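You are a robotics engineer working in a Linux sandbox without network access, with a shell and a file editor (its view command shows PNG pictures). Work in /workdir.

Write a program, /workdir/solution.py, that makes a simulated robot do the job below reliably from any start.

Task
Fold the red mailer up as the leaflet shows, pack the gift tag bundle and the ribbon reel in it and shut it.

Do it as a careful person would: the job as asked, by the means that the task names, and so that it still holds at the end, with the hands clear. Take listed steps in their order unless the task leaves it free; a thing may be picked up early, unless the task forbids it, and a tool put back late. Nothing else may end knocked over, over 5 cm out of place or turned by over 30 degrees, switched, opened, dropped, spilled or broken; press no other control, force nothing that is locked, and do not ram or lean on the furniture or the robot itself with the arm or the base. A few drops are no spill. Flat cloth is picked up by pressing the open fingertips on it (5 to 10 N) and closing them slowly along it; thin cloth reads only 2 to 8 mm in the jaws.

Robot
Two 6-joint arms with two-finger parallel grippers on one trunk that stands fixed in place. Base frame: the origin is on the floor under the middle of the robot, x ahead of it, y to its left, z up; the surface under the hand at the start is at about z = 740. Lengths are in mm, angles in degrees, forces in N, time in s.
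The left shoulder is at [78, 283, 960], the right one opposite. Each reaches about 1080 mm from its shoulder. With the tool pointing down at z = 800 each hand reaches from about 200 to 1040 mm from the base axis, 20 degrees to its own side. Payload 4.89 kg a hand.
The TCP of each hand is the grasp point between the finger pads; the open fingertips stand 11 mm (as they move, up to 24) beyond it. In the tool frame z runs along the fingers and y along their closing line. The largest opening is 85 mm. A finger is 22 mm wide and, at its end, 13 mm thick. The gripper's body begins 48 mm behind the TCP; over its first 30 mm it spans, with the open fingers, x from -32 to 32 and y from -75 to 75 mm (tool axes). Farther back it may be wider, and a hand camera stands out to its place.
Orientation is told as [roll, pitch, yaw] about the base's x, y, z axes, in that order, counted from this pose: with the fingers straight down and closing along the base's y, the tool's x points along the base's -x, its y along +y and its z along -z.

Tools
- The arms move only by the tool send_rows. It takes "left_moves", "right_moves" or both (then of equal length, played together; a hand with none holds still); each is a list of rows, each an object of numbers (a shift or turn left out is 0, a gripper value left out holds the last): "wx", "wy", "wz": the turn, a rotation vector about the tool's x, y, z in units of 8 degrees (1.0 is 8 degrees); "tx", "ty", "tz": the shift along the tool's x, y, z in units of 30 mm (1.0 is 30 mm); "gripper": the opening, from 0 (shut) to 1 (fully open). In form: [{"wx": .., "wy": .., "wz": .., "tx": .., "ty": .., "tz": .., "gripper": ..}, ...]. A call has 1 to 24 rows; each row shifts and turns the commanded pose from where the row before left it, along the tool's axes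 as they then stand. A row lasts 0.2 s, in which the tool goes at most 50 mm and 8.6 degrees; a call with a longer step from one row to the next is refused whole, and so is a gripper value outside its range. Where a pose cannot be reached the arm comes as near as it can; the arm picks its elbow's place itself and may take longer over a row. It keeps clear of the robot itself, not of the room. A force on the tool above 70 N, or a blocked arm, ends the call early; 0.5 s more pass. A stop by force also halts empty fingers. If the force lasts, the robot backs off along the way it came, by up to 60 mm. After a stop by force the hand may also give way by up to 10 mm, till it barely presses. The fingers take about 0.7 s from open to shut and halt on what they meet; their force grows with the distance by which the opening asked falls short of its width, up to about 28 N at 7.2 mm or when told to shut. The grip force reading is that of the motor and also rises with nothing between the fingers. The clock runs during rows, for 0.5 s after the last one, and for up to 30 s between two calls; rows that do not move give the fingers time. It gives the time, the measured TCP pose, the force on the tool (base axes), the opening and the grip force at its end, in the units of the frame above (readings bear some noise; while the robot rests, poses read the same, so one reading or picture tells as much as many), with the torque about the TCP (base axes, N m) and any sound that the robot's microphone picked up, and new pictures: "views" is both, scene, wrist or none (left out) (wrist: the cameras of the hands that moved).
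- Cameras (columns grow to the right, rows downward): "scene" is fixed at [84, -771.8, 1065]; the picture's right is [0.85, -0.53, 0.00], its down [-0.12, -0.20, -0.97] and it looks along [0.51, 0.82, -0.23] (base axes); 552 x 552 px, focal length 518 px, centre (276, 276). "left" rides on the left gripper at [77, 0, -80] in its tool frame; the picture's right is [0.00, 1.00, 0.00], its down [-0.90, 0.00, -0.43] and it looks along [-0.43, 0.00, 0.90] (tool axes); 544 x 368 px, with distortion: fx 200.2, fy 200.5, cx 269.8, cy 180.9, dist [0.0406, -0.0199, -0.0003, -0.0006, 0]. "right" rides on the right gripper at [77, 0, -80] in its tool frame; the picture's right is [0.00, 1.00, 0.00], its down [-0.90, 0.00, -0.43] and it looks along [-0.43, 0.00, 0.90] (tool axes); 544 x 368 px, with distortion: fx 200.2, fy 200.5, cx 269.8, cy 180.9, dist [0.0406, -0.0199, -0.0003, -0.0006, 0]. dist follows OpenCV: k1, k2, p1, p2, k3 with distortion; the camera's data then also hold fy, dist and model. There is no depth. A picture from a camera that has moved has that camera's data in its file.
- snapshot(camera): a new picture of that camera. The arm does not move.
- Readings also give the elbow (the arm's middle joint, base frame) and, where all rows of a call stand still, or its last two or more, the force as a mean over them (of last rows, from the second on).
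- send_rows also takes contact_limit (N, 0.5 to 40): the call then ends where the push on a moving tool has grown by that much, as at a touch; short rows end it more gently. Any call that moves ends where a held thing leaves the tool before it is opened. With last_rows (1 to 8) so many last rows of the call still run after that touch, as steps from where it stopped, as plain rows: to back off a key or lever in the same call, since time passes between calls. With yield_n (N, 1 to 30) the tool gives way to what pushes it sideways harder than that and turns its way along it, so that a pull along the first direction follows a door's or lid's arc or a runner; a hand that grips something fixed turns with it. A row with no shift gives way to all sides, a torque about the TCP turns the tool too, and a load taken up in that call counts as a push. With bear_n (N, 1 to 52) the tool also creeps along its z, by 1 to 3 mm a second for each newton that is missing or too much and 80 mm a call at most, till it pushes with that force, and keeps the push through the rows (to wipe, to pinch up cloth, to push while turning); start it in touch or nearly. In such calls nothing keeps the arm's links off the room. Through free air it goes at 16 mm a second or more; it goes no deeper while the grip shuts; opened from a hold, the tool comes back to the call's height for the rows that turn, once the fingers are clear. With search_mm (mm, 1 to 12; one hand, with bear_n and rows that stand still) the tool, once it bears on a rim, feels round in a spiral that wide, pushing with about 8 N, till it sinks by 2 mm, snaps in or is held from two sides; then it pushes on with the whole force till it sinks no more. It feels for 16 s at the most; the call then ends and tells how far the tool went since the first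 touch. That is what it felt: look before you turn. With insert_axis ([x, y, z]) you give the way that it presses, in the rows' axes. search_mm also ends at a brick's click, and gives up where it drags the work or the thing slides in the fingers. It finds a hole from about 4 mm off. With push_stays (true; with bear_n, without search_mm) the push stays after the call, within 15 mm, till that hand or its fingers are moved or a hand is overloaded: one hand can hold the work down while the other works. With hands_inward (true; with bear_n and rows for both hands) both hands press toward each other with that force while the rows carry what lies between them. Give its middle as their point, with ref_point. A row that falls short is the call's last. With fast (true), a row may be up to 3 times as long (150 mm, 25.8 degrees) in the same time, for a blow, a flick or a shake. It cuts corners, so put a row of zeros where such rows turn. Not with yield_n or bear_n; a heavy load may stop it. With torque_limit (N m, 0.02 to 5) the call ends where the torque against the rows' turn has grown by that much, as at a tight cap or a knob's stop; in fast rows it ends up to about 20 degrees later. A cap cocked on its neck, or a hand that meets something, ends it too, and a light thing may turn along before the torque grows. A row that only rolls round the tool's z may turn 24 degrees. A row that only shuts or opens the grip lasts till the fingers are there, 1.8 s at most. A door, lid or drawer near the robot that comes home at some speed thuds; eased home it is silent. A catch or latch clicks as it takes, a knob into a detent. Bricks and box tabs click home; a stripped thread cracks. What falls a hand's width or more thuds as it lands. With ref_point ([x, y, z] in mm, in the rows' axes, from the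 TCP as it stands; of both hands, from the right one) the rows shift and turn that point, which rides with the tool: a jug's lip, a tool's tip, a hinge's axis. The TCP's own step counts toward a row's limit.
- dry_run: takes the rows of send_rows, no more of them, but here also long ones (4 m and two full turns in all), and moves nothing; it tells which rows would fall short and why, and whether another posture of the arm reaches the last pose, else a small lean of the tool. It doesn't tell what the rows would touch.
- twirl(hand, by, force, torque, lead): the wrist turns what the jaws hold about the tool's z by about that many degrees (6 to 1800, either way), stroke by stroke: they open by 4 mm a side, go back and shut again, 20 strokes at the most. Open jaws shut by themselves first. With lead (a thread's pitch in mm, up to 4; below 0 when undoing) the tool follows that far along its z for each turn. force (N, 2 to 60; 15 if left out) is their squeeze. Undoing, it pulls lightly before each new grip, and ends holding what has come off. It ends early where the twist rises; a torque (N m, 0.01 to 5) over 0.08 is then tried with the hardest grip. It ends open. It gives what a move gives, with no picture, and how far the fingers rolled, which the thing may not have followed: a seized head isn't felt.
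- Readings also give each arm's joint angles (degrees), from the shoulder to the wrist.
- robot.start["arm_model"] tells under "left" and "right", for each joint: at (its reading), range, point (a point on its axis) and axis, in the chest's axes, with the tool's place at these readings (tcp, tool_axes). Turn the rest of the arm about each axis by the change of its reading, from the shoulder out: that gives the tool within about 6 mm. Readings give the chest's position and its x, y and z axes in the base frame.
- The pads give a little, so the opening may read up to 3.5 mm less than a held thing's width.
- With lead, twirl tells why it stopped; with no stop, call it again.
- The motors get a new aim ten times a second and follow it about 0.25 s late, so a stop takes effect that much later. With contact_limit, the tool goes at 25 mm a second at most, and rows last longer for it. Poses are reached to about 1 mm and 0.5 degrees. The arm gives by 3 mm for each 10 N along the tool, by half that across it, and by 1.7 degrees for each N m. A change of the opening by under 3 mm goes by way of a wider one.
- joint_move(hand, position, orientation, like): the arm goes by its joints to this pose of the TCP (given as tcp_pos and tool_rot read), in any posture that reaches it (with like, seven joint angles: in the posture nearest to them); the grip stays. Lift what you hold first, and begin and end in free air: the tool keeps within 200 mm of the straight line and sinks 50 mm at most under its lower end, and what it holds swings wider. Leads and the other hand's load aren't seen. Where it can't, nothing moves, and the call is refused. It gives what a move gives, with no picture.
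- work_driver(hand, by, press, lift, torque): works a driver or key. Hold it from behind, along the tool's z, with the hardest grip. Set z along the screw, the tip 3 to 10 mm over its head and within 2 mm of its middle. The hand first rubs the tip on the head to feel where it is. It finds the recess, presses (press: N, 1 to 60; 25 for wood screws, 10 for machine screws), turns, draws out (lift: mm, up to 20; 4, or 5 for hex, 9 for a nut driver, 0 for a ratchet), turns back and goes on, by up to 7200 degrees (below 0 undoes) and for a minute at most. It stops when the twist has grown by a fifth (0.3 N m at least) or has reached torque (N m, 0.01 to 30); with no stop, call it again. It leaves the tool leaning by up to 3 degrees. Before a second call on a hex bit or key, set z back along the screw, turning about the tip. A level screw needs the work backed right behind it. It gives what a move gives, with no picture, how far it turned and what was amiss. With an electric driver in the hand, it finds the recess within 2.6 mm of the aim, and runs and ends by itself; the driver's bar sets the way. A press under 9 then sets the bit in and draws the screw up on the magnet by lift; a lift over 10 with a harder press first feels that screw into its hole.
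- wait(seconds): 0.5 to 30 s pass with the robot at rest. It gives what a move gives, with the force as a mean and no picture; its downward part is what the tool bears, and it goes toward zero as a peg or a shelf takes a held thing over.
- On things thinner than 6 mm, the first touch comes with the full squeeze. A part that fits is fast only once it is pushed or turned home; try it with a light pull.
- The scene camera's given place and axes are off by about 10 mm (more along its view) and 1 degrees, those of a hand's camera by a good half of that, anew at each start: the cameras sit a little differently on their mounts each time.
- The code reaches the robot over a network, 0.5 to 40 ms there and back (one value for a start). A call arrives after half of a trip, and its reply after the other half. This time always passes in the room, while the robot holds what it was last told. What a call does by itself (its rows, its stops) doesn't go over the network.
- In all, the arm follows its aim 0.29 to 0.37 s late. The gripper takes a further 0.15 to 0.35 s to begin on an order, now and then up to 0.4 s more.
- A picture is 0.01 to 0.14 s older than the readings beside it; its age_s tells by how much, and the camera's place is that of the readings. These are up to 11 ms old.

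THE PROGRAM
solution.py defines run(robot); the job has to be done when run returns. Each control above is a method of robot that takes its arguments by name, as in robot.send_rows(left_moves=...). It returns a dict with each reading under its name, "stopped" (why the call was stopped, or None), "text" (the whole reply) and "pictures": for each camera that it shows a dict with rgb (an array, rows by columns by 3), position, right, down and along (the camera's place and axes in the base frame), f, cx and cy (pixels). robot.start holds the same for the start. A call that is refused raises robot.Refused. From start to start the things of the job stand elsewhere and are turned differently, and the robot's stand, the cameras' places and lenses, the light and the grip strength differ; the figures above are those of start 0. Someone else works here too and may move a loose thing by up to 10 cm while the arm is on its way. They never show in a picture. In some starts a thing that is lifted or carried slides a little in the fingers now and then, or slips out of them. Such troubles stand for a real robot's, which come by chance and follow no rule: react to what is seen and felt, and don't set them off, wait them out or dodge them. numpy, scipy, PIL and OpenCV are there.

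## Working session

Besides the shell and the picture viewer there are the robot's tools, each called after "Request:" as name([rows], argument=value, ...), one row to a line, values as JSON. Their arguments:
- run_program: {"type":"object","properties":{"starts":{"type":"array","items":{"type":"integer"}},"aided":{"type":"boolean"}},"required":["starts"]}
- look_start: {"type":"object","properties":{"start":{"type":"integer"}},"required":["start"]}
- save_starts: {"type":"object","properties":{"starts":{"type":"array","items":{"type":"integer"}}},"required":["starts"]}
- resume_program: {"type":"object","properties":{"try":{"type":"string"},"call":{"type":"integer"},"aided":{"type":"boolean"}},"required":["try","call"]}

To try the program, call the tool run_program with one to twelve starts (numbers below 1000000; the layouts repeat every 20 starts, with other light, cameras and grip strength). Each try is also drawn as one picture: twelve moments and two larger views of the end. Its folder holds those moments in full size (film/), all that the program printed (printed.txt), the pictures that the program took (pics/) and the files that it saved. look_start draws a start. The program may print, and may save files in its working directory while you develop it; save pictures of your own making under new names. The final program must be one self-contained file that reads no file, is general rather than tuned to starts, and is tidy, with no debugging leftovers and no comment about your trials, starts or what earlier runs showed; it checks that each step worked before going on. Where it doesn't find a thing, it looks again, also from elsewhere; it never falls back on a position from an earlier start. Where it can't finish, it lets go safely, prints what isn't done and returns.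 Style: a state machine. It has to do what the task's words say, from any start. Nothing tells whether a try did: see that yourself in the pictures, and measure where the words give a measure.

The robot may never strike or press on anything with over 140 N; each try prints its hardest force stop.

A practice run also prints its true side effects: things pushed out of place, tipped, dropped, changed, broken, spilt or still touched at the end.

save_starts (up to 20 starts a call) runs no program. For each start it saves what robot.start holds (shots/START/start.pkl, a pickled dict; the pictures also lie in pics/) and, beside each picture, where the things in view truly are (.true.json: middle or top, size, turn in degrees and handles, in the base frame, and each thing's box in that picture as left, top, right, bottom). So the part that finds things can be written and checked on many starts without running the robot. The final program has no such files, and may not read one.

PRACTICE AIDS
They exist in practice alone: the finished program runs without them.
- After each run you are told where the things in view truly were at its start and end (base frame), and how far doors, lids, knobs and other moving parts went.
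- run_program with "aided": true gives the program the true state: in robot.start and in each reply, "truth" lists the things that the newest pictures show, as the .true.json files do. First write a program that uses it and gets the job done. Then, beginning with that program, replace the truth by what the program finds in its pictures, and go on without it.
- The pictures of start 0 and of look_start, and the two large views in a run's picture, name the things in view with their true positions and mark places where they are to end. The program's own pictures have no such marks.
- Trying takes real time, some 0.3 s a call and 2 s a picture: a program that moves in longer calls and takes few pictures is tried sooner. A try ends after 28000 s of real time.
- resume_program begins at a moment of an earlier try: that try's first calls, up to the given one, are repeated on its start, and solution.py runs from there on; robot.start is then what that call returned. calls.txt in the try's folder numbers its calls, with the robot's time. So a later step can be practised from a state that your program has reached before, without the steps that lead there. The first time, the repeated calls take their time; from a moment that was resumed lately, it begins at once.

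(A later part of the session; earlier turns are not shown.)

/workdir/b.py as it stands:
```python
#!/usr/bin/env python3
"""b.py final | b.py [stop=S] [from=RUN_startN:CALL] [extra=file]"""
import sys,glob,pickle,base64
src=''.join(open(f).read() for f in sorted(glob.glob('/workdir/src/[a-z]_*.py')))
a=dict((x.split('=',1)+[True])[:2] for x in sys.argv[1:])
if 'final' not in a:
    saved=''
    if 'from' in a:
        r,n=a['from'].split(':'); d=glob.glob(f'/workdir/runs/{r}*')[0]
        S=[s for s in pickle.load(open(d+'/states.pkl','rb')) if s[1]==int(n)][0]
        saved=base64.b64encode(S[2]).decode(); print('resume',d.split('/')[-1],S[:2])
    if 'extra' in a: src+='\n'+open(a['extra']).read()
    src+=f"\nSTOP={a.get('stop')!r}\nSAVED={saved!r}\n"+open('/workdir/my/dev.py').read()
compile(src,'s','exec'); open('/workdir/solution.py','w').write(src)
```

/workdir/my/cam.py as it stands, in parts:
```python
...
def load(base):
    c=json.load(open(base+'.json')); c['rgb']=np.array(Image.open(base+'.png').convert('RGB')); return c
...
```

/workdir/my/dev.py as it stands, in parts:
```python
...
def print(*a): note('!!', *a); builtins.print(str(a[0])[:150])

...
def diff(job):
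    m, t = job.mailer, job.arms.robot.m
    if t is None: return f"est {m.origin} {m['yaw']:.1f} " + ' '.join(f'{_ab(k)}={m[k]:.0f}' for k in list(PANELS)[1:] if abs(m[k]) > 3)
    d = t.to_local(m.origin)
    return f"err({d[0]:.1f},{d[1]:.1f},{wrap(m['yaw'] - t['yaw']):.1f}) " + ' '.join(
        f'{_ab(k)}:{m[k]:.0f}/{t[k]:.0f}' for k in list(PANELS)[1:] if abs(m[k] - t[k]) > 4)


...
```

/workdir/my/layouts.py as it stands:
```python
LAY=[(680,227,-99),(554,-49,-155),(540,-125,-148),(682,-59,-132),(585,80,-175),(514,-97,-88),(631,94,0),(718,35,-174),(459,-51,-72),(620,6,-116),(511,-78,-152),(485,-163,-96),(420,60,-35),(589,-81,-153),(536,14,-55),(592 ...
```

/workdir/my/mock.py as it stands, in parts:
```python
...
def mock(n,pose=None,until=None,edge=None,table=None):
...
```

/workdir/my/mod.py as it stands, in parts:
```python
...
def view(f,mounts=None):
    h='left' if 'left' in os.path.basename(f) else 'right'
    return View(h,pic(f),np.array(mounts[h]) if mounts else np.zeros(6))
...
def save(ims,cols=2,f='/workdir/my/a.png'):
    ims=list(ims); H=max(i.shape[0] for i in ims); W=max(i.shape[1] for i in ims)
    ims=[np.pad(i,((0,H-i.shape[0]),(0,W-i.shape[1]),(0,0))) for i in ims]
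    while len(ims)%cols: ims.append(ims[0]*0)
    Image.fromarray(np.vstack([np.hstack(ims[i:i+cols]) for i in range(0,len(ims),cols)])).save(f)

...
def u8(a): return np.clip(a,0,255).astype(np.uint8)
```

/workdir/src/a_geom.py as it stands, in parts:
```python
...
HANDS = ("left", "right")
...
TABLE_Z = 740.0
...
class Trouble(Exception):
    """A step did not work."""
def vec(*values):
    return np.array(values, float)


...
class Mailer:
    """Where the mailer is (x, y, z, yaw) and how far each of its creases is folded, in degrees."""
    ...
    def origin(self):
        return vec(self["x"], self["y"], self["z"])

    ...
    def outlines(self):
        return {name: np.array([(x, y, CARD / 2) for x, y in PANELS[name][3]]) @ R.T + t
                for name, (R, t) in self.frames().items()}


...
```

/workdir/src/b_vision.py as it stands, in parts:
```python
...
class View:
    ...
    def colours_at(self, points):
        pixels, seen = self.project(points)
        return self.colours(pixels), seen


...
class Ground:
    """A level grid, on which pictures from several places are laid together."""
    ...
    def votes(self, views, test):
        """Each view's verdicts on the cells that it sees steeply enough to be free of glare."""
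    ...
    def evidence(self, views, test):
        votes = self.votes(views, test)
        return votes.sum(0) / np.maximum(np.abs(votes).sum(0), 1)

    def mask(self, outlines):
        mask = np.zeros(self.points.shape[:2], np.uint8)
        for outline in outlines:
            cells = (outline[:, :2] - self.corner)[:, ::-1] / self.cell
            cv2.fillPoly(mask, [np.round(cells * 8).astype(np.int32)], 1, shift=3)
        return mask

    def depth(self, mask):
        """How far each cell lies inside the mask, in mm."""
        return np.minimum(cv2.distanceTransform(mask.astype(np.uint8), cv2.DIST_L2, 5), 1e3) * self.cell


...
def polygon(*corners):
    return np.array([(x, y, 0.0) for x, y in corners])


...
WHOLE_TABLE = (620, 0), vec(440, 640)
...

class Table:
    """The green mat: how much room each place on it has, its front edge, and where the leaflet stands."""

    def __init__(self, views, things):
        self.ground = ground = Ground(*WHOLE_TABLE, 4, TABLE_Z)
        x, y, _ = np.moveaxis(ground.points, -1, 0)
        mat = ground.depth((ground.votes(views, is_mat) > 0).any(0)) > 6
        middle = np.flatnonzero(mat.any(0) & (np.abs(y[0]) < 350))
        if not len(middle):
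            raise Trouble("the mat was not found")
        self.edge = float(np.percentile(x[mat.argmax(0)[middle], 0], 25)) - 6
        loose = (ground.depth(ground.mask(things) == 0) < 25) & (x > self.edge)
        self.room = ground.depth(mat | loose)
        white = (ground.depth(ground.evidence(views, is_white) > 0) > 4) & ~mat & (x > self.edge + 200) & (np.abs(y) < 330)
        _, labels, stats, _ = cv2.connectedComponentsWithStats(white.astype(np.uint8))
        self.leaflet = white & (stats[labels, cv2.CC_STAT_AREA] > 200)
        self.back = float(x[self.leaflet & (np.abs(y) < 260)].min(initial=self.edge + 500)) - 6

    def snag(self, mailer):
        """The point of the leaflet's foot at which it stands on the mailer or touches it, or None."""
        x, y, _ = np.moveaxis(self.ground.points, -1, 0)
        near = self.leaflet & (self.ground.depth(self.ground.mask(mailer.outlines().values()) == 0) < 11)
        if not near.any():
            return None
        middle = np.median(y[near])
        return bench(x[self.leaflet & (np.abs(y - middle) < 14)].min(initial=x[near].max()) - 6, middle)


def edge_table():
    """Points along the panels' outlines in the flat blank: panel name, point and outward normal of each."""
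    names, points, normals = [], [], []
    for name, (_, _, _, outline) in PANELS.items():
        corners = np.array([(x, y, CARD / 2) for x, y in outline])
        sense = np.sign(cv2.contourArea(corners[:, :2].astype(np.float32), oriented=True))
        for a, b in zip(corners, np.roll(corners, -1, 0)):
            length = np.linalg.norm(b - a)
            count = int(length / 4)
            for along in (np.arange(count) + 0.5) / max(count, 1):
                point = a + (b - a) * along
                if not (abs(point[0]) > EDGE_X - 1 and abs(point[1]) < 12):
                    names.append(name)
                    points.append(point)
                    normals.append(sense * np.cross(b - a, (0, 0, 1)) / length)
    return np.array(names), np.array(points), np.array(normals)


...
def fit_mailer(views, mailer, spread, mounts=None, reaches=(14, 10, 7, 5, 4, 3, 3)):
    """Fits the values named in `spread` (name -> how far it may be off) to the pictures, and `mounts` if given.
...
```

```bash
cd /workdir; cat my/dev.py; cat my/mod.py; cat my/mock.py; cat S L; ls my runs
```

```text
# ================================================================= dev harness
import base64, pickle, sys, zlib, builtins, traceback, time as _time
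_LINES = []


def note(*a): _LINES.append(' '.join(map(str, a)))


def print(*a): note('!!', *a); builtins.print(str(a[0])[:150])

np.set_printoptions(precision=1, suppress=True, linewidth=220)


def _ab(n):
    return ''.join(w[0] for w in n.split()).upper() if ' ' in n else n


_NAMES = {'front wall': 'front', 'back wall': 'back', 'lid': 'lid', 'tuck flap': 'flap'}
for _h in HANDS:
    _NAMES.update({f'{_h} front ear': f'{_h} front ear', f'{_h} back ear': f'{_h} back ear', f'{_h} outer wall': f'{_h} outer',
                   f'{_h} wall top': f'{_h} top', f'{_h} inner wall': f'{_h} inner', f'{_h} lid wing': f'{_h} wing'})


class Proxy:
    def __init__(s, robot, n=0):
        s.r, s.start, s.Refused, s.n = robot, robot.start, robot.Refused, n
        s.T, s.ang, s.shown, s.m, s.job, s.fresh = {}, {}, {}, None, None, set()
        s.take(robot.start)

    def take(s, rd):
        s.fresh = set()
        for t in rd.get('truth') or []:
            n = t['name'].replace('red mailer ', '')
            s.T[n] = t
            s.fresh.add(n)
            if n in _NAMES: s.ang[_NAMES[n]] = t['now']
        if 'red mailer' in s.T:
            t = s.T['red mailer']
            x, y, yaw = *t['centre'][:2], t['yaw']
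            A, B = [(0, 0)], [t['centre'][:2]]
            for n, p in (('front wall', (0, -WALL_Y)), ('back wall', (0, WALL_Y)), ('left outer wall', (-SIDE_X, 0)), ('right outer wall', (SIDE_X, 0))):
                if n in s.fresh: A.append(p); B.append(s.T[n]['pivot'][:2])
            R = turn('z', yaw)[:2, :2]
            x, y = (np.array(B) - np.array(A) @ R.T).mean(0)
            f = Mailer(x, y, TABLE_Z, yaw)
            for part, key, y0, z0 in (('lid', 'back', WALL_Y, .8), ('left back ear', 'back', WALL_Y, .8), ('right back ear', 'back', WALL_Y, .8), ('left front ear', 'front', -WALL_Y, .8), ('right front ear', 'front', -WALL_Y, .8)):
                if part in s.fresh and key + ' wall' not in s.fresh:
                    ax = vec(*s.T[part]['axis']) @ f.axes
                    q = f.to_local(s.T[part]['pivot'])
                    if part == 'lid': s.ang[key] = np.degrees(np.arctan2(q[2] - z0, q[1] - y0))
                    else:
                        ax = ax * (1 if 'left' in part else -1)
                        s.ang[key] = np.degrees(np.arctan2(ax[2] * np.sign(y0), ax[1]))
                    s.fresh.add(key + ' wall')
            s.m = f.but(s.ang)

    def news(s):
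        o = ''
        for k, v in s.ang.items():
            if abs(v - s.shown.get(k, 0)) > 1.5: o += f' {_ab(k)}={v:.0f}'; s.shown[k] = v
        for n, k in (('red mailer', 'M'), ('gift tag bundle', 'BUN'), ('ribbon reel', 'REEL')):
            if n in s.T:
                t = s.T[n]; v = np.array([*t['centre'], t['yaw'], t['tilt']])
                if np.abs(v - s.shown.get(k, 0)).max() > 1.1: o += f" {k}{v.astype(int).tolist()}"; s.shown[k] = v
        return o

    def __getattr__(s, name):
        def call(**k):
            rd = getattr(s.r, name)(**k)
            if name == 'dry_run': return rd
            s.n += 1; s.take(rd)
            f = sys._getframe(1); who = []
            while f and len(who) < 9:
                if f.f_code.co_name not in ('move', 'go', 'call', '<listcomp>', '<dictcomp>', 'run', 'picture', 'step', 'step_', '<module>', '<lambda>', '<genexpr>'): who.append(f.f_code.co_name)
                if f.f_code.co_name in ('run', 'step_'): break
                f = f.f_back
            m = s.m or (s.job and s.job.mailer) or bench(0, 0)
            o = f"#{s.n} {rd.get('time', 0):.0f}s {'<'.join(who[:2])}"
            for h in HANDS:
                if name == 'wait' or f'{h}_moves' in k:
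                    ax = Rotation.from_euler('xyz', rd[f'{h}_tool_rot'], degrees=True).as_matrix() @ DOWN
                    tip = m.to_local(tip_of(Pose(vec(*rd[f'{h}_tcp_pos']), ax, rd[f'{h}_opening'])))
                    F = vec(*rd.get(f'{h}_mean force', rd[f'{h}_force'])) @ m.axes
                    o += f" {h[0].upper()}({tip[0]:.0f},{tip[1]:.0f},{tip[2]:.1f})o{rd[f'{h}_opening']:.0f}"
                    if np.linalg.norm(F) > 1.3: o += f" F({F[0]:.1f},{F[1]:.1f},{F[2]:.1f})"
            if rd.get('stopped'): o += ' STOP' + ('' if 'changed by as much' in rd['stopped'] else ':' + rd['stopped'][:110])
            for l in rd['text'].split('\n'):
                if any(w in l for w in ('sound', 'short', 'heard', 'click')) and 'stopped' not in l: o += ' [' + l[:140] + ']'
            news = s.news()
            if name != 'snapshot' or news: note(o + news)
            return rd
        return call


def diff(job):
    m, t = job.mailer, job.arms.robot.m
    if t is None: return f"est {m.origin} {m['yaw']:.1f} " + ' '.join(f'{_ab(k)}={m[k]:.0f}' for k in list(PANELS)[1:] if abs(m[k]) > 3)
    d = t.to_local(m.origin)
    return f"err({d[0]:.1f},{d[1]:.1f},{wrap(m['yaw'] - t['yaw']):.1f}) " + ' '.join(
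        f'{_ab(k)}:{m[k]:.0f}/{t[k]:.0f}' for k in list(PANELS)[1:] if abs(m[k] - t[k]) > 4)


_locate, _step, _run, _init, _find_item = Job.locate, Job.step, run, Job.__init__, find_item
LOG, STATES, P = [], [], []


def locate(self, views, creases=()):
    p, before, r = self.arms.robot, self.mailer, None
    try:
        r = _locate(self, views, creases)
        return r
    finally:
        note(f'   locate #{p.n} moved {r and round(r, 1)} share {red_share(views, self.mailer):.2f}', diff(self))
        LOG.append(dict(n=p.n, before=before.state, after=self.mailer.state, truth=p.m and p.m.state, mounts=dict(self.mounts), creases=list(creases),
                        views=[(v.hand, dict(v.picture)) for v in views]))


def find_item(views, name, *a):
    f, t = _find_item(views, name, *a), P[0].T.get(ITEMS[name].title)
    note(f'   find {name}', f and f.origin[:2], f and round(f['yaw']), 'err', f and t and (f.origin - t['centre'])[:2], f and t and name == 'bundle' and round(wrap(2 * (f['yaw'] - t['yaw'] + 90)) / 2))
    return f


def pack_job(job):
    t = job.table
    return dict(mounts=job.mounts, mailer=job.mailer and job.mailer.state, items={k: v and v.state for k, v in job.items.items()},
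                table=t and (t.edge, t.back, np.minimum(t.room, 250).astype(np.uint8), t.leaflet),
                rest={k: v for k, v in job.__dict__.items() if k not in ('arms', 'mounts', 'mailer', 'items', 'table')})


def init(self, p):
    _init(self, p); p.job = self
    if SAVED:
        sv = pickle.loads(zlib.decompress(base64.b64decode(SAVED))); d = sv['job']; M = lambda s: s and Mailer(0, 0, 0, 0).but(s)
        self.__dict__.update(d['rest'], mounts=d['mounts'], mailer=M(d['mailer']), items={k: M(v) for k, v in d['items'].items()})
        if d['table']:
            t = self.table = Table.__new__(Table); t.edge, t.back, t.room, t.leaflet = (*d['table'], np.zeros(d['table'][2].shape, bool))[:4]; t.room = t.room.astype(float); t.ground = Ground(*WHOLE_TABLE, 4, TABLE_Z)
        self.arms.aim = {h: Pose(*v) for h, v in sv['aim'].items()}; self.arms.pressing = sv['pressing']
        p.n = sv['n']; p.ang = {**sv['ang'], **p.ang}; p.T = {**sv['T'], **p.T}; p.take(p.start); p.news()


class Halt(Exception): pass


def step_(job, *state):
    p = job.arms.robot
    STATES.append((' '.join(state), p.n, zlib.compress(pickle.dumps(dict(n=p.n, job=pack_job(job), aim={h: tuple(v) for h, v in job.arms.aim.items()},
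                                                               pressing=set(job.arms.pressing), ang=dict(p.ang), T=dict(p.T))))))
    note(f'== {" ".join(state)} at call {p.n}')
    if state[0] == STOP: raise Halt
    _step(job, *state)
    if state[0] in ('survey', 'free_mailer'): note('   table', job.table.edge, job.table.back, diff(job), job.mounts)


Job.locate, Job.step, Job.__init__ = locate, step_, init


def run(robot):
    p = Proxy(robot); P[:] = [p]
    for x in (_LINES, LOG, STATES): x.clear()
    try:
        HOOK(p) if 'HOOK' in globals() else None
        _run(p)
    except Halt:
        pass
    except Exception:
        print(traceback.format_exc()[-150:]); note(traceback.format_exc())
    pickle.dump(STATES, open('states.pkl', 'wb'))
    pickle.dump(LOG, open('log.pkl', 'wb'))
    if p.m: note('TRUE', ' '.join(f'{_ab(k)}={v:.0f}' for k, v in p.ang.items() if abs(v) > 1))
    open('log.txt', 'w').write('\n'.join(_LINES) + '\n')
import glob,os,sys,json
import numpy as np
from PIL import Image
np.set_printoptions(precision=2,suppress=True,linewidth=200)
exec(compile(''.join(open(f).read() for f in sorted(glob.glob('/workdir/src/[a-d]_*.py'))),'src','exec'))
def pic(base):
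    base=base[:-4] if base.endswith('.png') else base
    c=json.load(open(base+'.json')); c['rgb']=np.array(Image.open(base+'.png').convert('RGB')); return c
def view(f,mounts=None):
    h='left' if 'left' in os.path.basename(f) else 'right'
    return View(h,pic(f),np.array(mounts[h]) if mounts else np.zeros(6))
def overlay(v,m,s=2):
    im=cv2.resize(np.clip(v.rgb,0,255).astype(np.uint8),None,fx=s,fy=s,interpolation=cv2.INTER_CUBIC)
    p,ok=v.project(edges(m)[0])
    for q in p[ok]: cv2.circle(im,tuple(np.round((q+.5)*s-.5).astype(int).tolist()),1,(0,255,255),-1)
    return im
def save(ims,cols=2,f='/workdir/my/a.png'):
    ims=list(ims); H=max(i.shape[0] for i in ims); W=max(i.shape[1] for i in ims)
    ims=[np.pad(i,((0,H-i.shape[0]),(0,W-i.shape[1]),(0,0))) for i in ims]
    while len(ims)%cols: ims.append(ims[0]*0)
    Image.fromarray(np.vstack([np.hstack(ims[i:i+cols]) for i in range(0,len(ims),cols)])).save(f)

def truth(s):
    T={}
    for f in glob.glob(f'/workdir/shots/{s%20}/pics/*.true.json'):
        d=json.load(open(f)); d=d if isinstance(d,list) else d.get('things') or d.get('truth')
        T.update({t['name']:t for t in d})
    return T
def u8(a): return np.clip(a,0,255).astype(np.uint8)
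exec(open('/workdir/my/check.py').read()); exec(open('/workdir/my/layouts.py').read())
import sys
EDGE=dict(zip(range(10),(442,346,394,442,394,294,442,494,294,446))); BACK=dict(zip(range(10),(426,378,422,490,462,434,462,414,454,442)))
EDGE.update({10:366,11:370,12:350,13:394,14:394,15:446,16:438,17:438,18:350,19:422})
class MArms(Arms):
    def __init__(s,job):
        s.job=job; s.aim={'left':Pose(vec(560,351,982),DOWN,85.),'right':Pose(vec(559,-46,1057),DOWN,85.)}; s.pressing=set(); s.sounds=''; s.laden=None
        s.q={h:ik(h,s.aim[h])[0] for h in HANDS}; s.C={h:cloud(h,s.aim[h],s.q[h]) for h in HANDS}; s.bad={}; s.o={}
    def pose(s,h): return s.aim[h]
    def opening(s,h): return s.o.get(h,2)
    def force(s,h): return -5*s.job.fr.axes[:,1] if hasattr(s.job,'fr') else np.zeros(3)
    def sync(s,h): pass
    def wait(s,t): pass
    def feel(s,h,shift,limit=0,step=0):
        d=min(-shift[2],max(0,tip_of(s.aim[h])[2]-740)); s.move({h:raised(s.aim[h],-d)})
    def note(s,k,v,extra=''):
        f=sys._getframe(2)
        while f.f_code.co_name in('move','go','travel','grip','feel','ease_off','press'): f=f.f_back
        k=f'{s.job.st}/{f.f_code.co_name}:{k}'
        if k not in s.bad or v<s.bad[k][0]: s.bad[k]=(v,extra)
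    def move(s,paths,step=45,spin=8,hold=0,**o):
        P=s.plan(paths,max(step,45),max(spin,16)); s.sounds+='click'
        for i in range(1,len(next(iter(P.values())))):
            for h in P:
                p=P[h][i]; s.aim[h]=p; q,e=ik(h,p,s.q[h]); s.q[h]=q; s.C[h]=c=cloud(h,p,q)
                if e>1: s.note(h[0]+'IK',-e)
                if margin(h,q)<8: s.note(h[0]+'lim',margin(h,q),np.round(q).astype(int).tolist())
                if min(abs(q[4]),180-abs(q[4]))<20: s.note(h[0]+'sing',min(abs(q[4]),180-abs(q[4])))
                g=leaf_gap(c,s.job.table.back)
                if g[0]<25 and abs(p.position[1])<330: s.note(h[0]+'leaf',g[0],g[1])
                low=(c[0][:,2]-c[0][:,3])[-60:].min()-740
                if low<50: s.note(h[0]+'low',low)
                tr=(np.linalg.norm(c[0][:,:2],axis=1)-c[0][:,3]).min()
                if tr<0: s.note(h[0]+'trunk',tr)
            g=arm_gap(*s.C.values())
            if g[0]<20: s.note('ARMS',g[0],g[1])
class T: pass
class MJob(Job):
    def views(s,hands=HANDS): return []
    def locate(s,v,c=()): return 0
    def sight(s,hand,name,spot): s.travel({hand: hand_pose(spot, (0, 50, 110), opening=WIDEST)}); return spot
    def pick(s,name): s.arms.o={h:ITEMS[name].width for h in HANDS}; s.cur=s.items[name]; return super().pick(name)
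    def map_table(s,v): pass
    def set_down(s,h,n,g): super().set_down(h,n,g); s.arms.o={}; s.cur=Mailer(*(tip_of(g._replace(opening=44))[:2]),740,-90)
    def push_reel(s,h): super().push_reel(h); s.cur=Mailer(*s.mailer.to_world((*REEL_PLACE,0)),-90)
    def pry(s,h,f,l): s.fr=f; super().pry(h,f,l); del s.fr
    def hold_box(s):
        try: super().hold_box()
        except Trouble: pass
def mock(n,pose=None,until=None,edge=None,table=None):
    global find_item
    j=MJob.__new__(MJob); x,y,yaw=pose or LAY[n]; j.mailer=Mailer(x,y,740,yaw); j.locked=set(); j.packed=set(); j.doubted=[]; j.st='survey'
    find_item=lambda *a: j.cur
    t=j.table=T(); t.edge=edge or EDGE[n]; t.back=t.edge+BACK.get(n,400); t.ground=Ground(*WHOLE_TABLE,4,740); X,Y,_=np.moveaxis(t.ground.points,-1,0)
    Tr=truth(n); j.items={k:Mailer(*Tr[i.title]['centre'][:2],740,FACING+(wrap(2*Tr[i.title]['yaw'])/2 if k=='bundle' else 0)) for k,i in ITEMS.items()}
    t.room=t.ground.depth((X>t.edge)&(X<t.back)&(Y>min(-360,j.items['reel']['y']-30))&(Y<max(390,j.items['bundle']['y']+50)))
    t.snag=lambda m: None
    if table: j.table=table
    j.arms=MArms(j); j.overview(); frame=bench(*j.mailer.to_world((0,50,0))[:2])
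    for x,y,camera,lean in ((125,-10,-90,10),(110,-20,-10,0)): j.arms.go({hand: hand_pose(frame,(x*s,y,160),heading(hand,camera),lean,90,WIDEST) for hand,s in SIDE.items()})
    o=''
    for i in range(30):
        st=j.next_state()
        if not st or st[0]==until: break
        j.st=st[0]+(st[1][0] if len(st)>1 else ''); j.step(*st)
        if st[0]=='clear_away': o+=f" {st[1]}>{j.items[st[1]].origin[:2].round().astype(int).tolist()}"
    print(n,LAY[n] if not pose else pose,o,'|',' '.join(f'{k}={v:.0f}{e}' for k,(v,e) in j.arms.bad.items()),flush=True)
#!/bin/bash
# S RUN: one short summary for each start
for d in runs/${1}*; do echo "--- $d"; grep -E '^(==|!!|TRUE)' $d/log.txt | sed -E 's/^== (.*) at call /\1@/; s/ (l|r)(eft|ight)@/_\1@/' | tr '\n' ' ' | cut -c1-${2:-900}; echo; done
#!/bin/bash
# L RUN_startN [first call] [last call]: print part of the log
d=$(ls -d runs/${1}* | tail -1); awk -v a=${2:-0} -v b=${3:-99999} '{if (match($0,/^#[0-9]+/)) n=substr($0,2,RLENGTH-1)+0} n>=a && n<=b' $d/log.txt | cut -c1-200
my:
a.png
b.png
bundle.pkl
bundle.py
c.png
cam.py
check.py
dev.py
e1.py
e2.py
layouts.py
lib.py
list_truth.py
mean.png
mock.py
mod.py
mont.py
scenes0.png
scenes1.png
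src_v1
t1.py
t2.py
t3.py
x.py

runs:
002_start15
003_start17
004_start17
005_start17
006_start17
007_start17
008_start17
009_start17
010_start17
011_start17
012_start20
012_start21
012_start22
012_start23
012_start24
012_start25
012_start26
012_start27
012_start28
012_start29
013_start17
014_start17
015_start17
016_start17
017_start17
018_start17
019_start17
020_start17
021_start17
022_start17
023_start17
024_start17
025_start17
026_start17
027_start17
028_start17
029_start17
030_start17
031_start17
032_start17
033_start17
034_start17
035_start17
036_start17
037_start17
038_start17
039_start17
040_start17
041_start40
041_start48
```

```bash
cd /workdir; ls runs/041_start40 runs/041_start40/pics | head -60; cat my/layouts.py; ls -la --time-style=full-iso runs/041_start40 runs/041_start48 | head -40
```

```text
runs/041_start40:
calls.txt
film
film.png
log.pkl
log.txt
pics
printed.txt
solution.py
states.pkl

runs/041_start40/pics:
000_left.json
000_left.png
000_right.json
000_right.png
000_scene.json
000_scene.png
002_left.json
002_left.png
003_right.json
003_right.png
006_left.json
006_left.png
007_right.json
007_right.png
009_left.json
009_left.png
010_right.json
010_right.png
013_left.json
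013_left.png
014_right.json
014_right.png
018_left.json
018_left.png
021_left.json
021_left.png
032_left.json
032_left.png
036_left.json
036_left.png
037_right.json
037_right.png
053_left.json
053_left.png
054_right.json
054_right.png
059_left.json
059_left.png
060_right.json
060_right.png
071_left.json
071_left.png
072_right.json
072_right.png
076_left.json
076_left.png
077_right.json
077_right.png
LAY=[(680,227,-99),(554,-49,-155),(540,-125,-148),(682,-59,-132),(585,80,-175),(514,-97,-88),(631,94,0),(718,35,-174),(459,-51,-72),(620,6,-116),(511,-78,-152),(485,-163,-96),(420,60,-35),(589,-81,-153),(536,14,-55),(592,114,-73),(563,-152,-59),(630,-1,-81),(515,26,-136),(547,45,152)]
runs/041_start40:
total 20164
drwxr-xr-x  4 agent agent     4096 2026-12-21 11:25:17.719365134 +0000 .
drwxr-xr-x 52 agent agent     4096 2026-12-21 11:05:02.379323248 +0000 ..
-rw-r--r--  1 agent agent     3965 1970-01-01 00:00:00.000000000 +0000 calls.txt
drwxr-xr-x  2 agent agent     4096 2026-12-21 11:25:17.659365132 +0000 film
-rw-r--r--  1 agent agent  1214895 1970-01-01 00:00:00.000000000 +0000 film.png
-rw-r--r--  1 agent agent 19244824 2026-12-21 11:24:47.167364081 +0000 log.pkl
-rw-r--r--  1 agent agent    11525 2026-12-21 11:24:47.169864038 +0000 log.txt
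drwxr-xr-x  2 agent agent     4096 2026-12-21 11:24:45.406995124 +0000 pics
-rw-r--r--  1 agent agent       44 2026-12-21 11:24:47.119364079 +0000 printed.txt
-rw-r--r--  1 agent agent    72748 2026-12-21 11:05:00.842928769 +0000 solution.py
-rw-r--r--  1 agent agent    71686 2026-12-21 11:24:47.123665177 +0000 states.pkl

runs/041_start48:
total 77100
drwxr-xr-x  4 agent agent     4096 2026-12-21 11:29:43.719374302 +0000 .
drwxr-xr-x 52 agent agent     4096 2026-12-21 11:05:02.379323248 +0000 ..
-rw-r--r--  1 agent agent     8012 1970-01-01 00:00:00.000000000 +0000 calls.txt
drwxr-xr-x  2 agent agent     4096 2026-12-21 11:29:43.587374297 +0000 film
-rw-r--r--  1 agent agent  1114854 1970-01-01 00:00:00.000000000 +0000 film.png
-rw-r--r--  1 agent agent 77560331 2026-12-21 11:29:06.071373004 +0000 log.pkl
-rw-r--r--  1 agent agent    21835 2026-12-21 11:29:06.075008717 +0000 log.txt
drwxr-xr-x  2 agent agent    12288 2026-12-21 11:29:05.189246641 +0000 pics
-rw-r--r--  1 agent agent      408 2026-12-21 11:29:05.915372999 +0000 printed.txt
-rw-r--r--  1 agent agent    72748 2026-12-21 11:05:02.388369352 +0000 solution.py
-rw-r--r--  1 agent agent   131112 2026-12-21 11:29:05.918122784 +0000 states.pkl
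```

```bash
cd /workdir; ./S 041; ./L 041_start40 0 20
```

```text
--- runs/041_start40
survey@0 clear_away bundle@12 fold_front@26 place@43 raise_wing@57 fold_back@72 fold_back@96 fold_back@120 fold_back@144 fold_back@168 !! Not done: fold_back and the steps after it. TRUE front=87 RW=52 flap=-67 

--- runs/041_start48
survey@0 clear_away reel@12 clear_away bundle@26 fold_front@40 place@56 raise_wing@68 fold_back@82 fold_ears_r@106 fold_ears_l@125 roll_side_r@144 roll_side_l@189 pack reel@228 !! pack reel: the arm was stopped: stopped in row 6 (right hand): the force on the tool passed its limit at 78 N (the readings are from after the stop); the commanded pose is now the measured one recover@238 seek reel@251 !! seek reel: the ribbon reel was not found recover@269 seek reel@278 !! seek reel: the ribbon reel was not found recover@296 seek reel@305 !! seek reel: the ribbon reel was not found recover@323 seek reel@332 !! seek reel: the mailer does not look as it should recover@344 seek reel@353 !! seek reel: the ribbon reel was not found recover@371 !! Not done: seek reel and the steps after it. TRUE LBE=89 RI=89 RT=90 LT=88 LI=91 LO=90 RBE=89 RO=90 back=83 RFE=89 front=86 RW=27 LFE=89 

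== survey at call 0
#1 3s travel<overview L(67,-182,330.7)o85 R(441,-122,329.6)o85 M[680, 227, 742, -99, 0] BUN[520, 401, 748, 109, 0] REEL[642, -355, 749, 62, 0]
#4 5s travel<overview L(65,-51,328.1)o85 R(400,2,330.3)o85
#7 10s survey L(-121,16,160.5)o85 R(129,56,160.0)o85
#10 13s survey L(-105,9,160.9)o85 R(114,45,161.0)o85
   find reel [ 642. -358.] -90 err [ 0. -3.] False
   find bundle [519. 398.] -162 err [-1. -3.] -1
   table 442.0 868.0 err(0.1,0.4,0.3)  {'left': array([ 3.6,  5.8,  6.2, -0. ,  0.1,  0.2]), 'right': array([ 0.6, -1. , 10.6, -0. ,  0.1, -0.3])}
== clear_away bundle at call 12
#13 22s travel<stand_aside R(576,-68,179.5)o85
#14 25s travel<sight L(-98,-163,111.1)o85
   find bundle [521.5 400.5] -162 err [ 1.5 -0.5] -1
#16 28s pick<clear_away L(-162,-192,41.7)o70
   find bundle [520.5 402.5] -162 err [0.5 1.5] -1
#18 30s pick<clear_away L(-163,-193,9.1)o70
#19 32s grip<pick L(-163,-193,3.3)o44
#20 35s travel<set_down L(-166,-227,36.3)o44 BUN[500, 427, 781, -179, 1]
```

```bash
cd /workdir; cat > my/t4.py <<'E'
exec(open('/workdir/my/mod.py').read())
d='runs/041_start40/pics/'
M={'left': [ 3.6,  5.8,  6.2, -0. ,  0.1,  0.2], 'right': [ 0.6, -1. , 10.6, -0. ,  0.1, -0.3]}
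V=[view(d+f,M) for f in ('002_left','003_right','006_left','007_right','009_left','010_right')]
save([u8(v.rgb) for v in V],2)
E
python3 my/t4.py; ls runs/041_start40/pics | head -30 | tr '\n' ' '; python3 -c "
import json
d=json.load(open('/workdir/shots/0/pics/000_scene.true.json'))
d=d if isinstance(d,list) else d.get('things') or d.get('truth')
print([t['name'] for t in d])"
```

```text
000_left.json 000_left.png 000_right.json 000_right.png 000_scene.json 000_scene.png 002_left.json 002_left.png 003_right.json 003_right.png 006_left.json 006_left.png 007_right.json 007_right.png 009_left.json 009_left.png 010_right.json 010_right.png 013_left.json 013_left.png 014_right.json 014_right.png 018_left.json 018_left.png 021_left.json 021_left.png 032_left.json 032_left.png 036_left.json 036_left.png ['red mailer', 'gift tag bundle', 'red mailer inside', 'ribbon reel', 'red mailer left front ear', 'red mailer front wall', 'red mailer left outer wall', 'red mailer left wall top', 'red mailer left inner wall', 'red mailer left back ear', 'red mailer right front ear', 'red mailer back wall', 'red mailer right inner wall', 'red mailer right outer wall', 'red mailer right wall top', 'red mailer left lid wing']
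```

View /workdir/my/a.png

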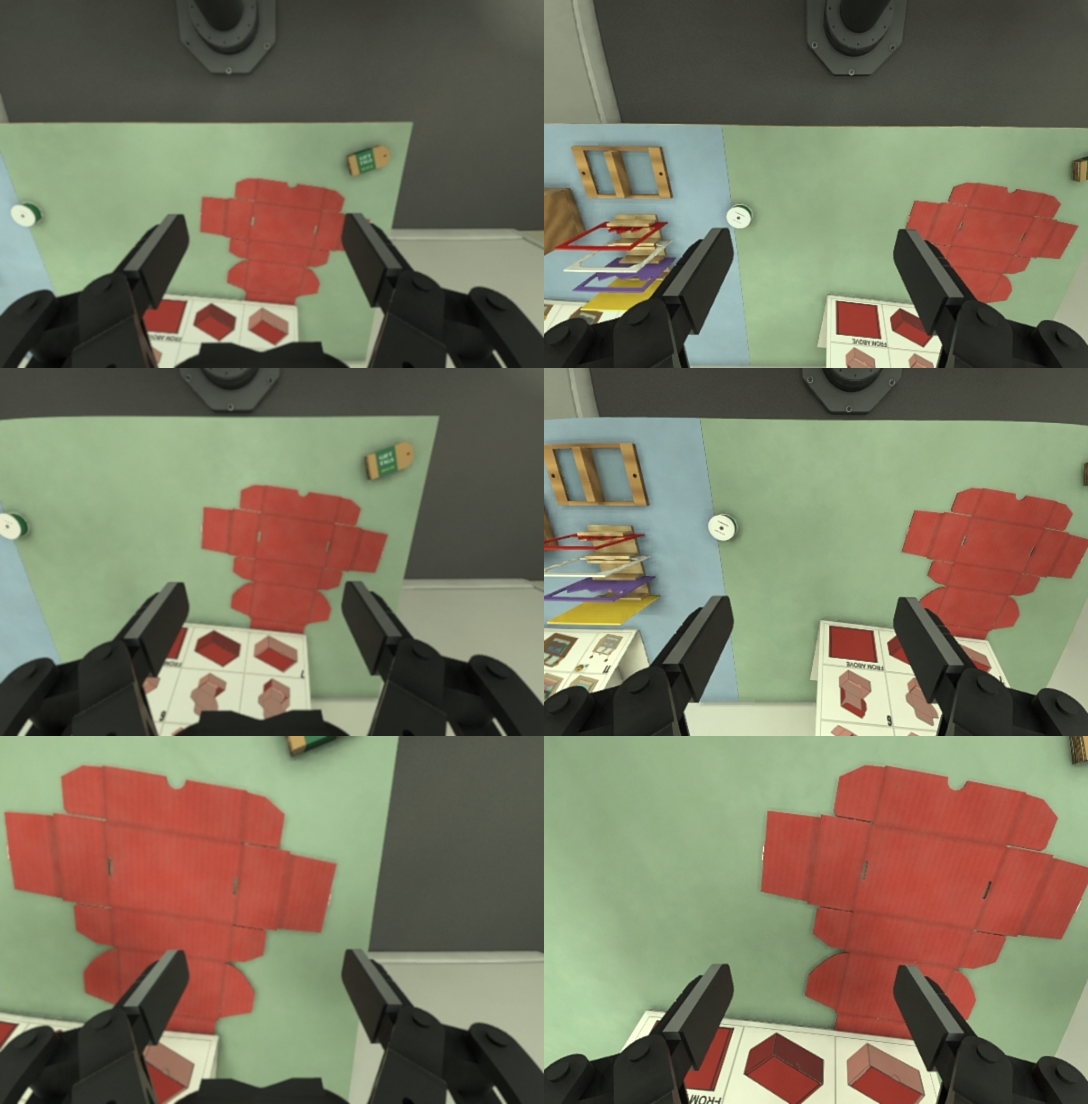

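```bash
cd /workdir; python3 - <<'E'
s=open('src/b_vision.py').read()
a=s.index("class Table:"); b=s.index("def edge_table")
new='''def front_line(ground, mask):
    """The two ends of the longest straight piece of the mask's border toward the robot, or None."""
    columns = np.flatnonzero(mask.sum(0) > 3)
    if len(columns) < 25:
        return None
    x, y, _ = ground.points[mask.argmax(0)[columns], columns].T
    offsets = x - np.linspace(-0.4, 0.4, 81)[:, None] * y
    fellows = (np.abs(offsets[:, :, None] - offsets[:, None]) < ground.cell).reshape(-1, len(x))
    on_line = fellows[fellows.sum(1).argmax()]
    ends = y[on_line][[0, -1]]
    return polygon(*zip(np.polyval(np.polyfit(y[on_line], x[on_line], 1), ends) - ground.cell / 2, ends))


class Table:
    """The green mat: how much room each place on it has, its front edge, and the foot of the leaflet."""

    def __init__(self, views, things):
        self.ground = ground = Ground(*WHOLE_TABLE, 4, TABLE_Z)
        x, y, _ = np.moveaxis(ground.points, -1, 0)
        mat = ground.depth((ground.votes(views, is_mat) > 0).any(0)) > 6
        middle = np.flatnonzero(mat.any(0) & (np.abs(y[0]) < 350))
        if not len(middle):
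            raise Trouble("the mat was not found")
        self.edge = float(np.percentile(x[mat.argmax(0)[middle], 0], 25)) - 6
        loose = (ground.depth(ground.mask(things) == 0) < 25) & (x > self.edge)
        self.room = ground.depth(mat | loose)
        self.foot = front_line(ground, (ground.evidence(views, is_white) > 0) & (x > self.edge + 200) & (np.abs(y) < 400))
        self.back = self.edge + 500 if self.foot is None else self.foot[:, 0].min()

    def snag(self, mailer):
        """A frame on the leaflet's foot where that stands on the mailer or touches it, or None."""
        if self.foot is None:
            return None
        line = np.linspace(*self.foot, 100)
        gaps = self.ground.depth(self.ground.mask(mailer.outlines().values()) == 0)
        near = gaps[tuple(np.round((line[:, :2] - self.ground.corner) / self.ground.cell).astype(int).T)] < 7
        x, y, _ = self.foot[0] - self.foot[1]
        return Mailer(*line[near].mean(0)[:2], TABLE_Z, np.degrees(np.arctan2(y, x))) if near.any() else None


'''
open('src/b_vision.py','w').write(s[:a]+new+s[b:])
E
cat > my/t4.py <<'E'
exec(open('/workdir/my/mod.py').read()); exec(open('my/layouts.py').read())
ims=[]
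for d,n in [(f'runs/012_start{n}',n) for n in range(20,30)]+[('runs/041_start40',40),('runs/041_start48',48)]:
    fs=sorted(f for f in glob.glob(d+'/pics/*.png') if 'scene' not in f and '000_' not in f)[:4]
    V=[view(f) for f in fs]
    m=Mailer(*LAY[n%20][:2],740,LAY[n%20][2])
    t=Table(V,list(m.outlines().values())); sn=t.snag(m)
    print(n,t.edge,round(t.back),t.foot[:,:2].round().tolist(),sn and (sn.origin.round(),round(sn['yaw'])))
    g=Ground((680,0),vec(400,480),2.5,740); C=[];
    acc=np.zeros(g.points.shape); w=np.zeros(g.points.shape[:2])
    for v in V:
        c,s=v.colours_at(g.points); s=s&(c.max(-1)>90); acc+=c*s[...,None]; w+=s
    im=u8(acc/np.maximum(w,1)[...,None]).copy()
    P=lambda p: tuple(np.round((p[:2]-g.corner)[::-1]/g.cell).astype(int).tolist())
    cv2.line(im,P(t.foot[0]),P(t.foot[1]),(0,0,255),1)
    for o in m.outlines().values(): cv2.polylines(im,[np.array([P(p) for p in o])],True,(0,0,0),1)
    ims.append(im[::-1,::-1])
save(ims,4)
E
python3 my/t4.py
```

```text
20 442.0 872 [[872.0, -156.0], [940.0, 264.0]] (array([928., 188., 740.]), -99)
21 330.0 726 [[835.0, -180.0], [726.0, 212.0]] None
22 390.0 815 [[883.0, -284.0], [815.0, 120.0]] None
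23 442.0 920 [[951.0, -252.0], [920.0, 376.0]] None
24 390.0 857 [[885.0, -128.0], [857.0, 292.0]] None
25 314.0 683 [[784.0, -356.0], [683.0, 396.0]] (array([747., -86., 740.]), -82)
26 442.0 903 [[932.0, -156.0], [903.0, 224.0]] None
27 490.0 902 [[902.0, -396.0], [947.0, -4.0]] None
28 314.0 755 [[793.0, -232.0], [755.0, 176.0]] None
29 442.0 898 [[898.0, -124.0], [909.0, 292.0]] None
40 434.0 881 [[881.0, -152.0], [925.0, 260.0]] (array([917., 189., 740.]), -96)
48 282.0 730 [[784.0, -236.0], [730.0, 380.0]] None
```

View /workdir/my/a.png

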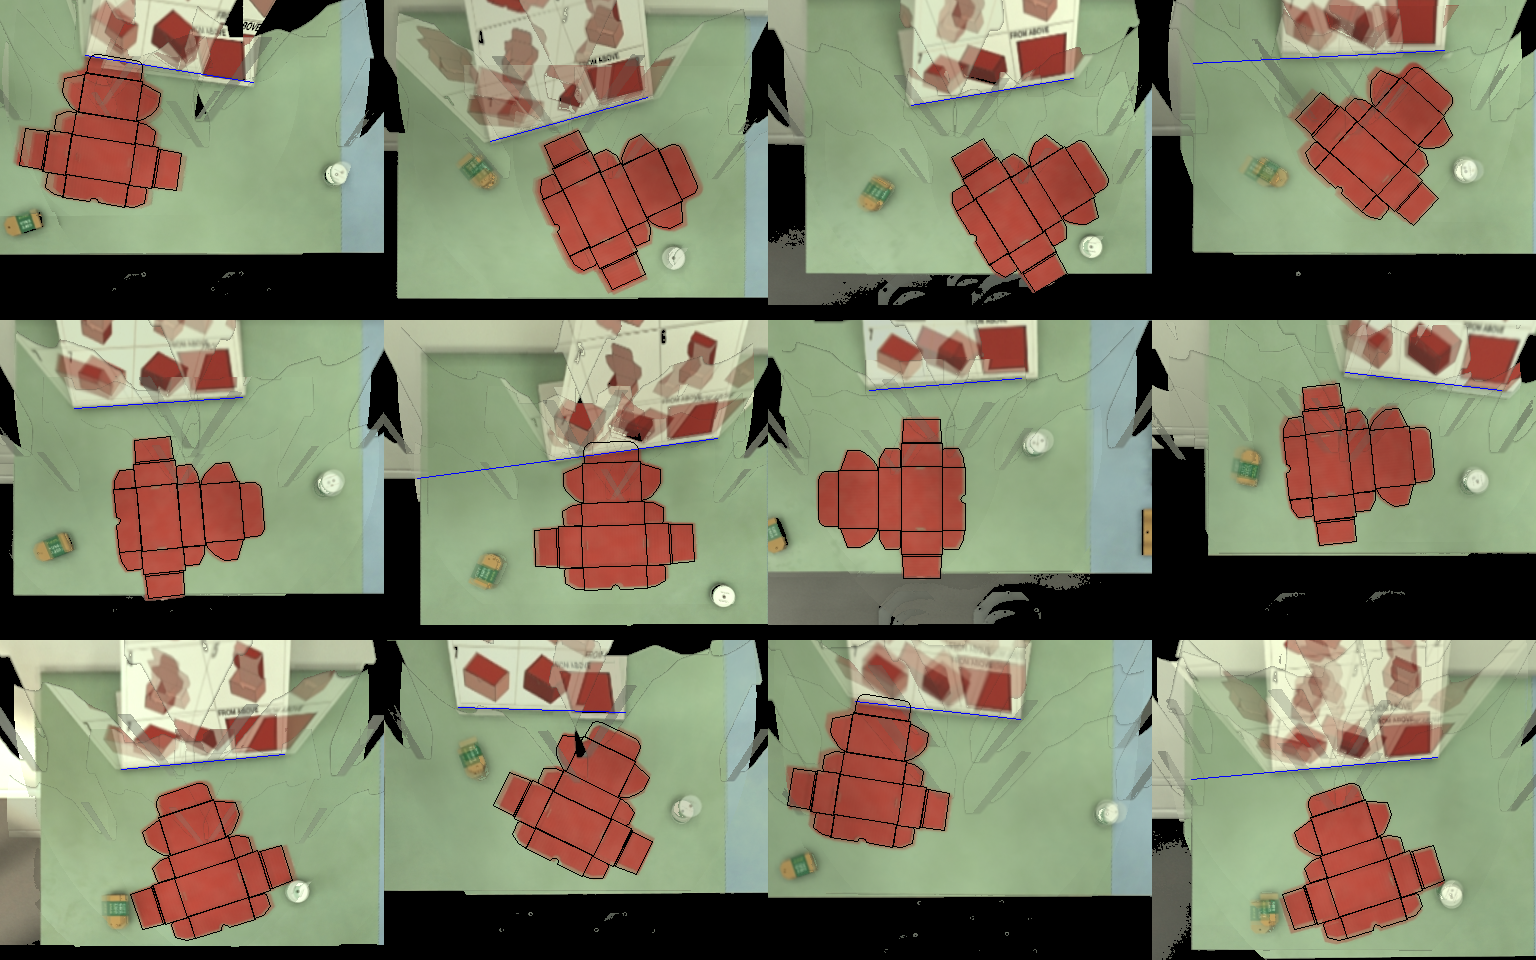

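```bash
cd /workdir; python3 - <<'E'
s=open('src/b_vision.py').read()
s=s.replace('''    on_line = fellows[fellows.sum(1).argmax()]
    ends =''','''    on_line = np.flatnonzero(fellows[fellows.sum(1).argmax()])
    on_line = max(np.split(on_line, np.flatnonzero(np.diff(y[on_line]) > 50) + 1), key=len)
    ends =''')
s=s.replace('''        self.foot = front_line(ground, (ground.evidence(views, is_white) > 0) & (x > self.edge + 200) & (np.abs(y) < 400))
''','''        white = (ground.votes(views, is_white) > 0).any(0) & ~mat
        self.foot = front_line(ground, white & (x > self.edge + 200) & (np.abs(y) < 440))
''')
open('src/b_vision.py','w').write(s)
s=open('my/t4.py').read()
s=s.replace("    m=Mailer(*LAY[n%20][:2],740,LAY[n%20][2])\n","    m=Mailer(*LAY[n%20][:2],740,LAY[n%20][2])\n    fs=sorted(f for f in glob.glob(d+'/pics/*.png') if 'scene' not in f and '000_' not in f)[4:8]; M={h:np.zeros(6) for h in HANDS}; m=fit_mailer(V+[view(f) for f in fs],m,{'x':20,'y':20,'yaw':5},M,(20,14,10,7,5,4,3,3))[0]\n")
open('my/t4.py','w').write(s)
E
python3 my/t4.py
```

```text
20 442.0 870 [[870.0, -156.0], [899.0, 68.0]] None
21 346.0 722 [[751.0, 96.0], [722.0, 212.0]] None
22 394.0 816 [[831.0, 24.0], [816.0, 128.0]] None
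23 442.0 935 [[938.0, 124.0], [935.0, 164.0]] None
24 394.0 856 [[865.0, 160.0], [856.0, 288.0]] None
25 318.0 993 [[999.0, 112.0], [993.0, 384.0]] None
26 442.0 914 [[923.0, -160.0], [914.0, 28.0]] None
27 494.0 907 [[907.0, -304.0], [940.0, -12.0]] None
28 310.0 989 [[993.0, 200.0], [989.0, 380.0]] None
29 450.0 909 [[909.0, 208.0], [912.0, 300.0]] None
40 442.0 872 [[872.0, -148.0], [894.0, 20.0]] None
48 294.0 994 [[994.0, 200.0], [994.0, 380.0]] None
```

```bash
cd /workdir; python3 - <<'E'
s=open('src/b_vision.py').read()
s=s.replace("white = (ground.votes(views, is_white) > 0).any(0) & ~mat","white = (ground.evidence(views, is_white) > 0) & ~mat")
s=s.replace("white & (x > self.edge + 200) & (np.abs(y) < 440)","white & (x > self.edge + 200) & (x < self.edge + 600) & (np.abs(y) < 440)")
s=s.replace("np.diff(y[on_line]) > 50","np.diff(y[on_line]) > 90")
open('src/b_vision.py','w').write(s)
E
python3 my/t4.py
```

```text
20 442.0 870 [[870.0, -152.0], [928.0, 264.0]] (array([918., 190., 740.]), -98)
21 346.0 724 [[834.0, -196.0], [724.0, 208.0]] None
22 394.0 818 [[889.0, -292.0], [818.0, 120.0]] None
23 442.0 938 [[939.0, -252.0], [938.0, 160.0]] None
24 394.0 857 [[885.0, -128.0], [857.0, 288.0]] None
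25 318.0 729 [[791.0, -344.0], [729.0, 68.0]] (array([752., -84., 740.]), -82)
26 442.0 907 [[923.0, -164.0], [907.0, 220.0]] None
27 494.0 897 [[897.0, -400.0], [941.0, -12.0]] None
28 310.0 750 [[789.0, -236.0], [750.0, 180.0]] None
29 450.0 896 [[896.0, -120.0], [912.0, 296.0]] None
40 442.0 872 [[872.0, -148.0], [928.0, 260.0]] (array([919., 190., 740.]), -98)
48 294.0 752 [[788.0, -240.0], [752.0, 176.0]] None
```

View /workdir/my/a.png

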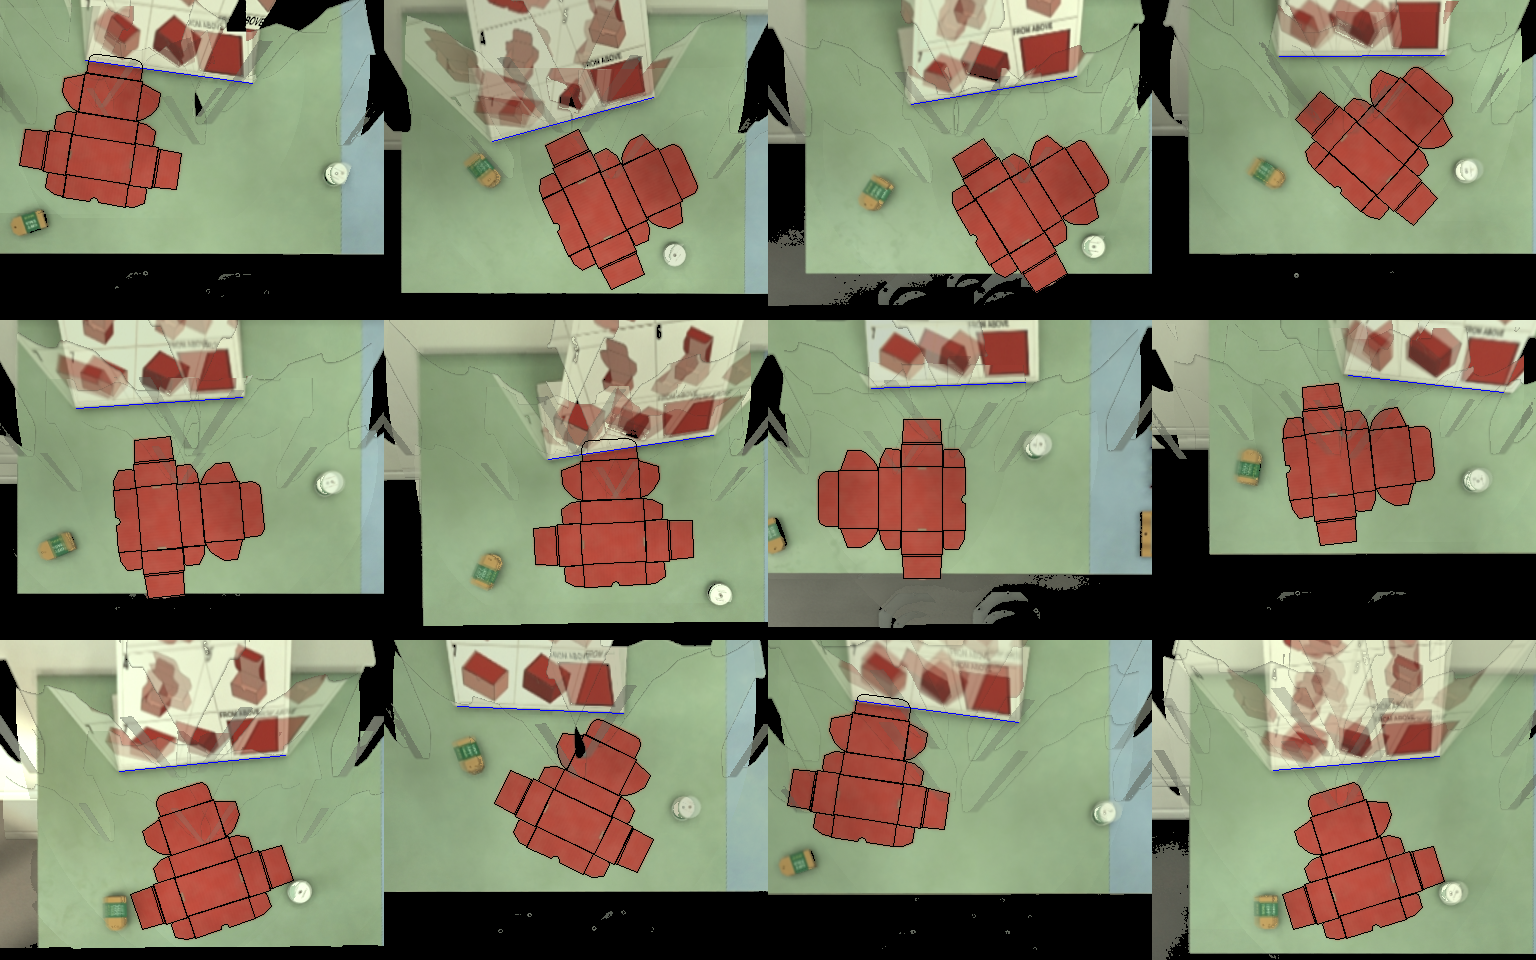

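```bash
cd /workdir; sed -i 's/table=t and (t.edge, t.back, np.minimum(t.room, 250).astype(np.uint8), t.leaflet)/table=t and (t.edge, t.back, np.minimum(t.room, 250).astype(np.uint8), t.foot)/; s/t.edge, t.back, t.room, t.leaflet = (\*d\[.table.\], np.zeros(d\[.table.\]\[2\].shape, bool))\[:4\]/t.edge, t.back, t.room, t.foot = (*d["table"], None)[:4]/; s/note(.   table., job.table.edge, job.table.back,/note("   table", job.table.edge, job.table.foot is not None and job.table.foot[:, :2].round().tolist(),/' my/dev.py; grep -n "foot" my/dev.py | cut -c1-150
cat > my/t5.py <<'E'
exec(open('/workdir/my/mod.py').read()); exec(open('my/mock.py').read())
for d,n in [('runs/041_start40',40),('runs/012_start25',25)]:
    fs=sorted(f for f in glob.glob(d+'/pics/*.png') if 'scene' not in f and '000_' not in f)[:4]
    V=[view(f) for f in fs]; m=Mailer(*LAY[n%20][:2],740,LAY[n%20][2])
    t=Table(V,list(m.outlines().values()))
    if n==25: t.edge=294
    mock(n%20,until='raise_wing',table=t)
E
timeout 500 python3 my/t5.py; ./b.py
```

```text
129:                table=t and (t.edge, t.back, np.minimum(t.room, 250).astype(np.uint8), t.foot),
139:            t = self.table = Table.__new__(Table); t.edge, t.back, t.room, t.foot = (*d["table"], None)[:4]; t.room = t.room.astype(float); t.grou
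154:    if state[0] in ('survey', 'free_mailer'): note("   table", job.table.edge, job.table.foot is not None and job.table.foot[:, :2].round().tolist
0 (680, 227, -99)  bundle>[484, 316] bundle>[752, 432] | free_mailer/free_mailer:lleaf=-23pad free_mailer/overview:lleaf=-0pad
5 (514, -97, -88)  bundle>[532, 300] | free_mailer/free_mailer:rleaf=-10pad free_mailer/overview:rleaf=13pad
```

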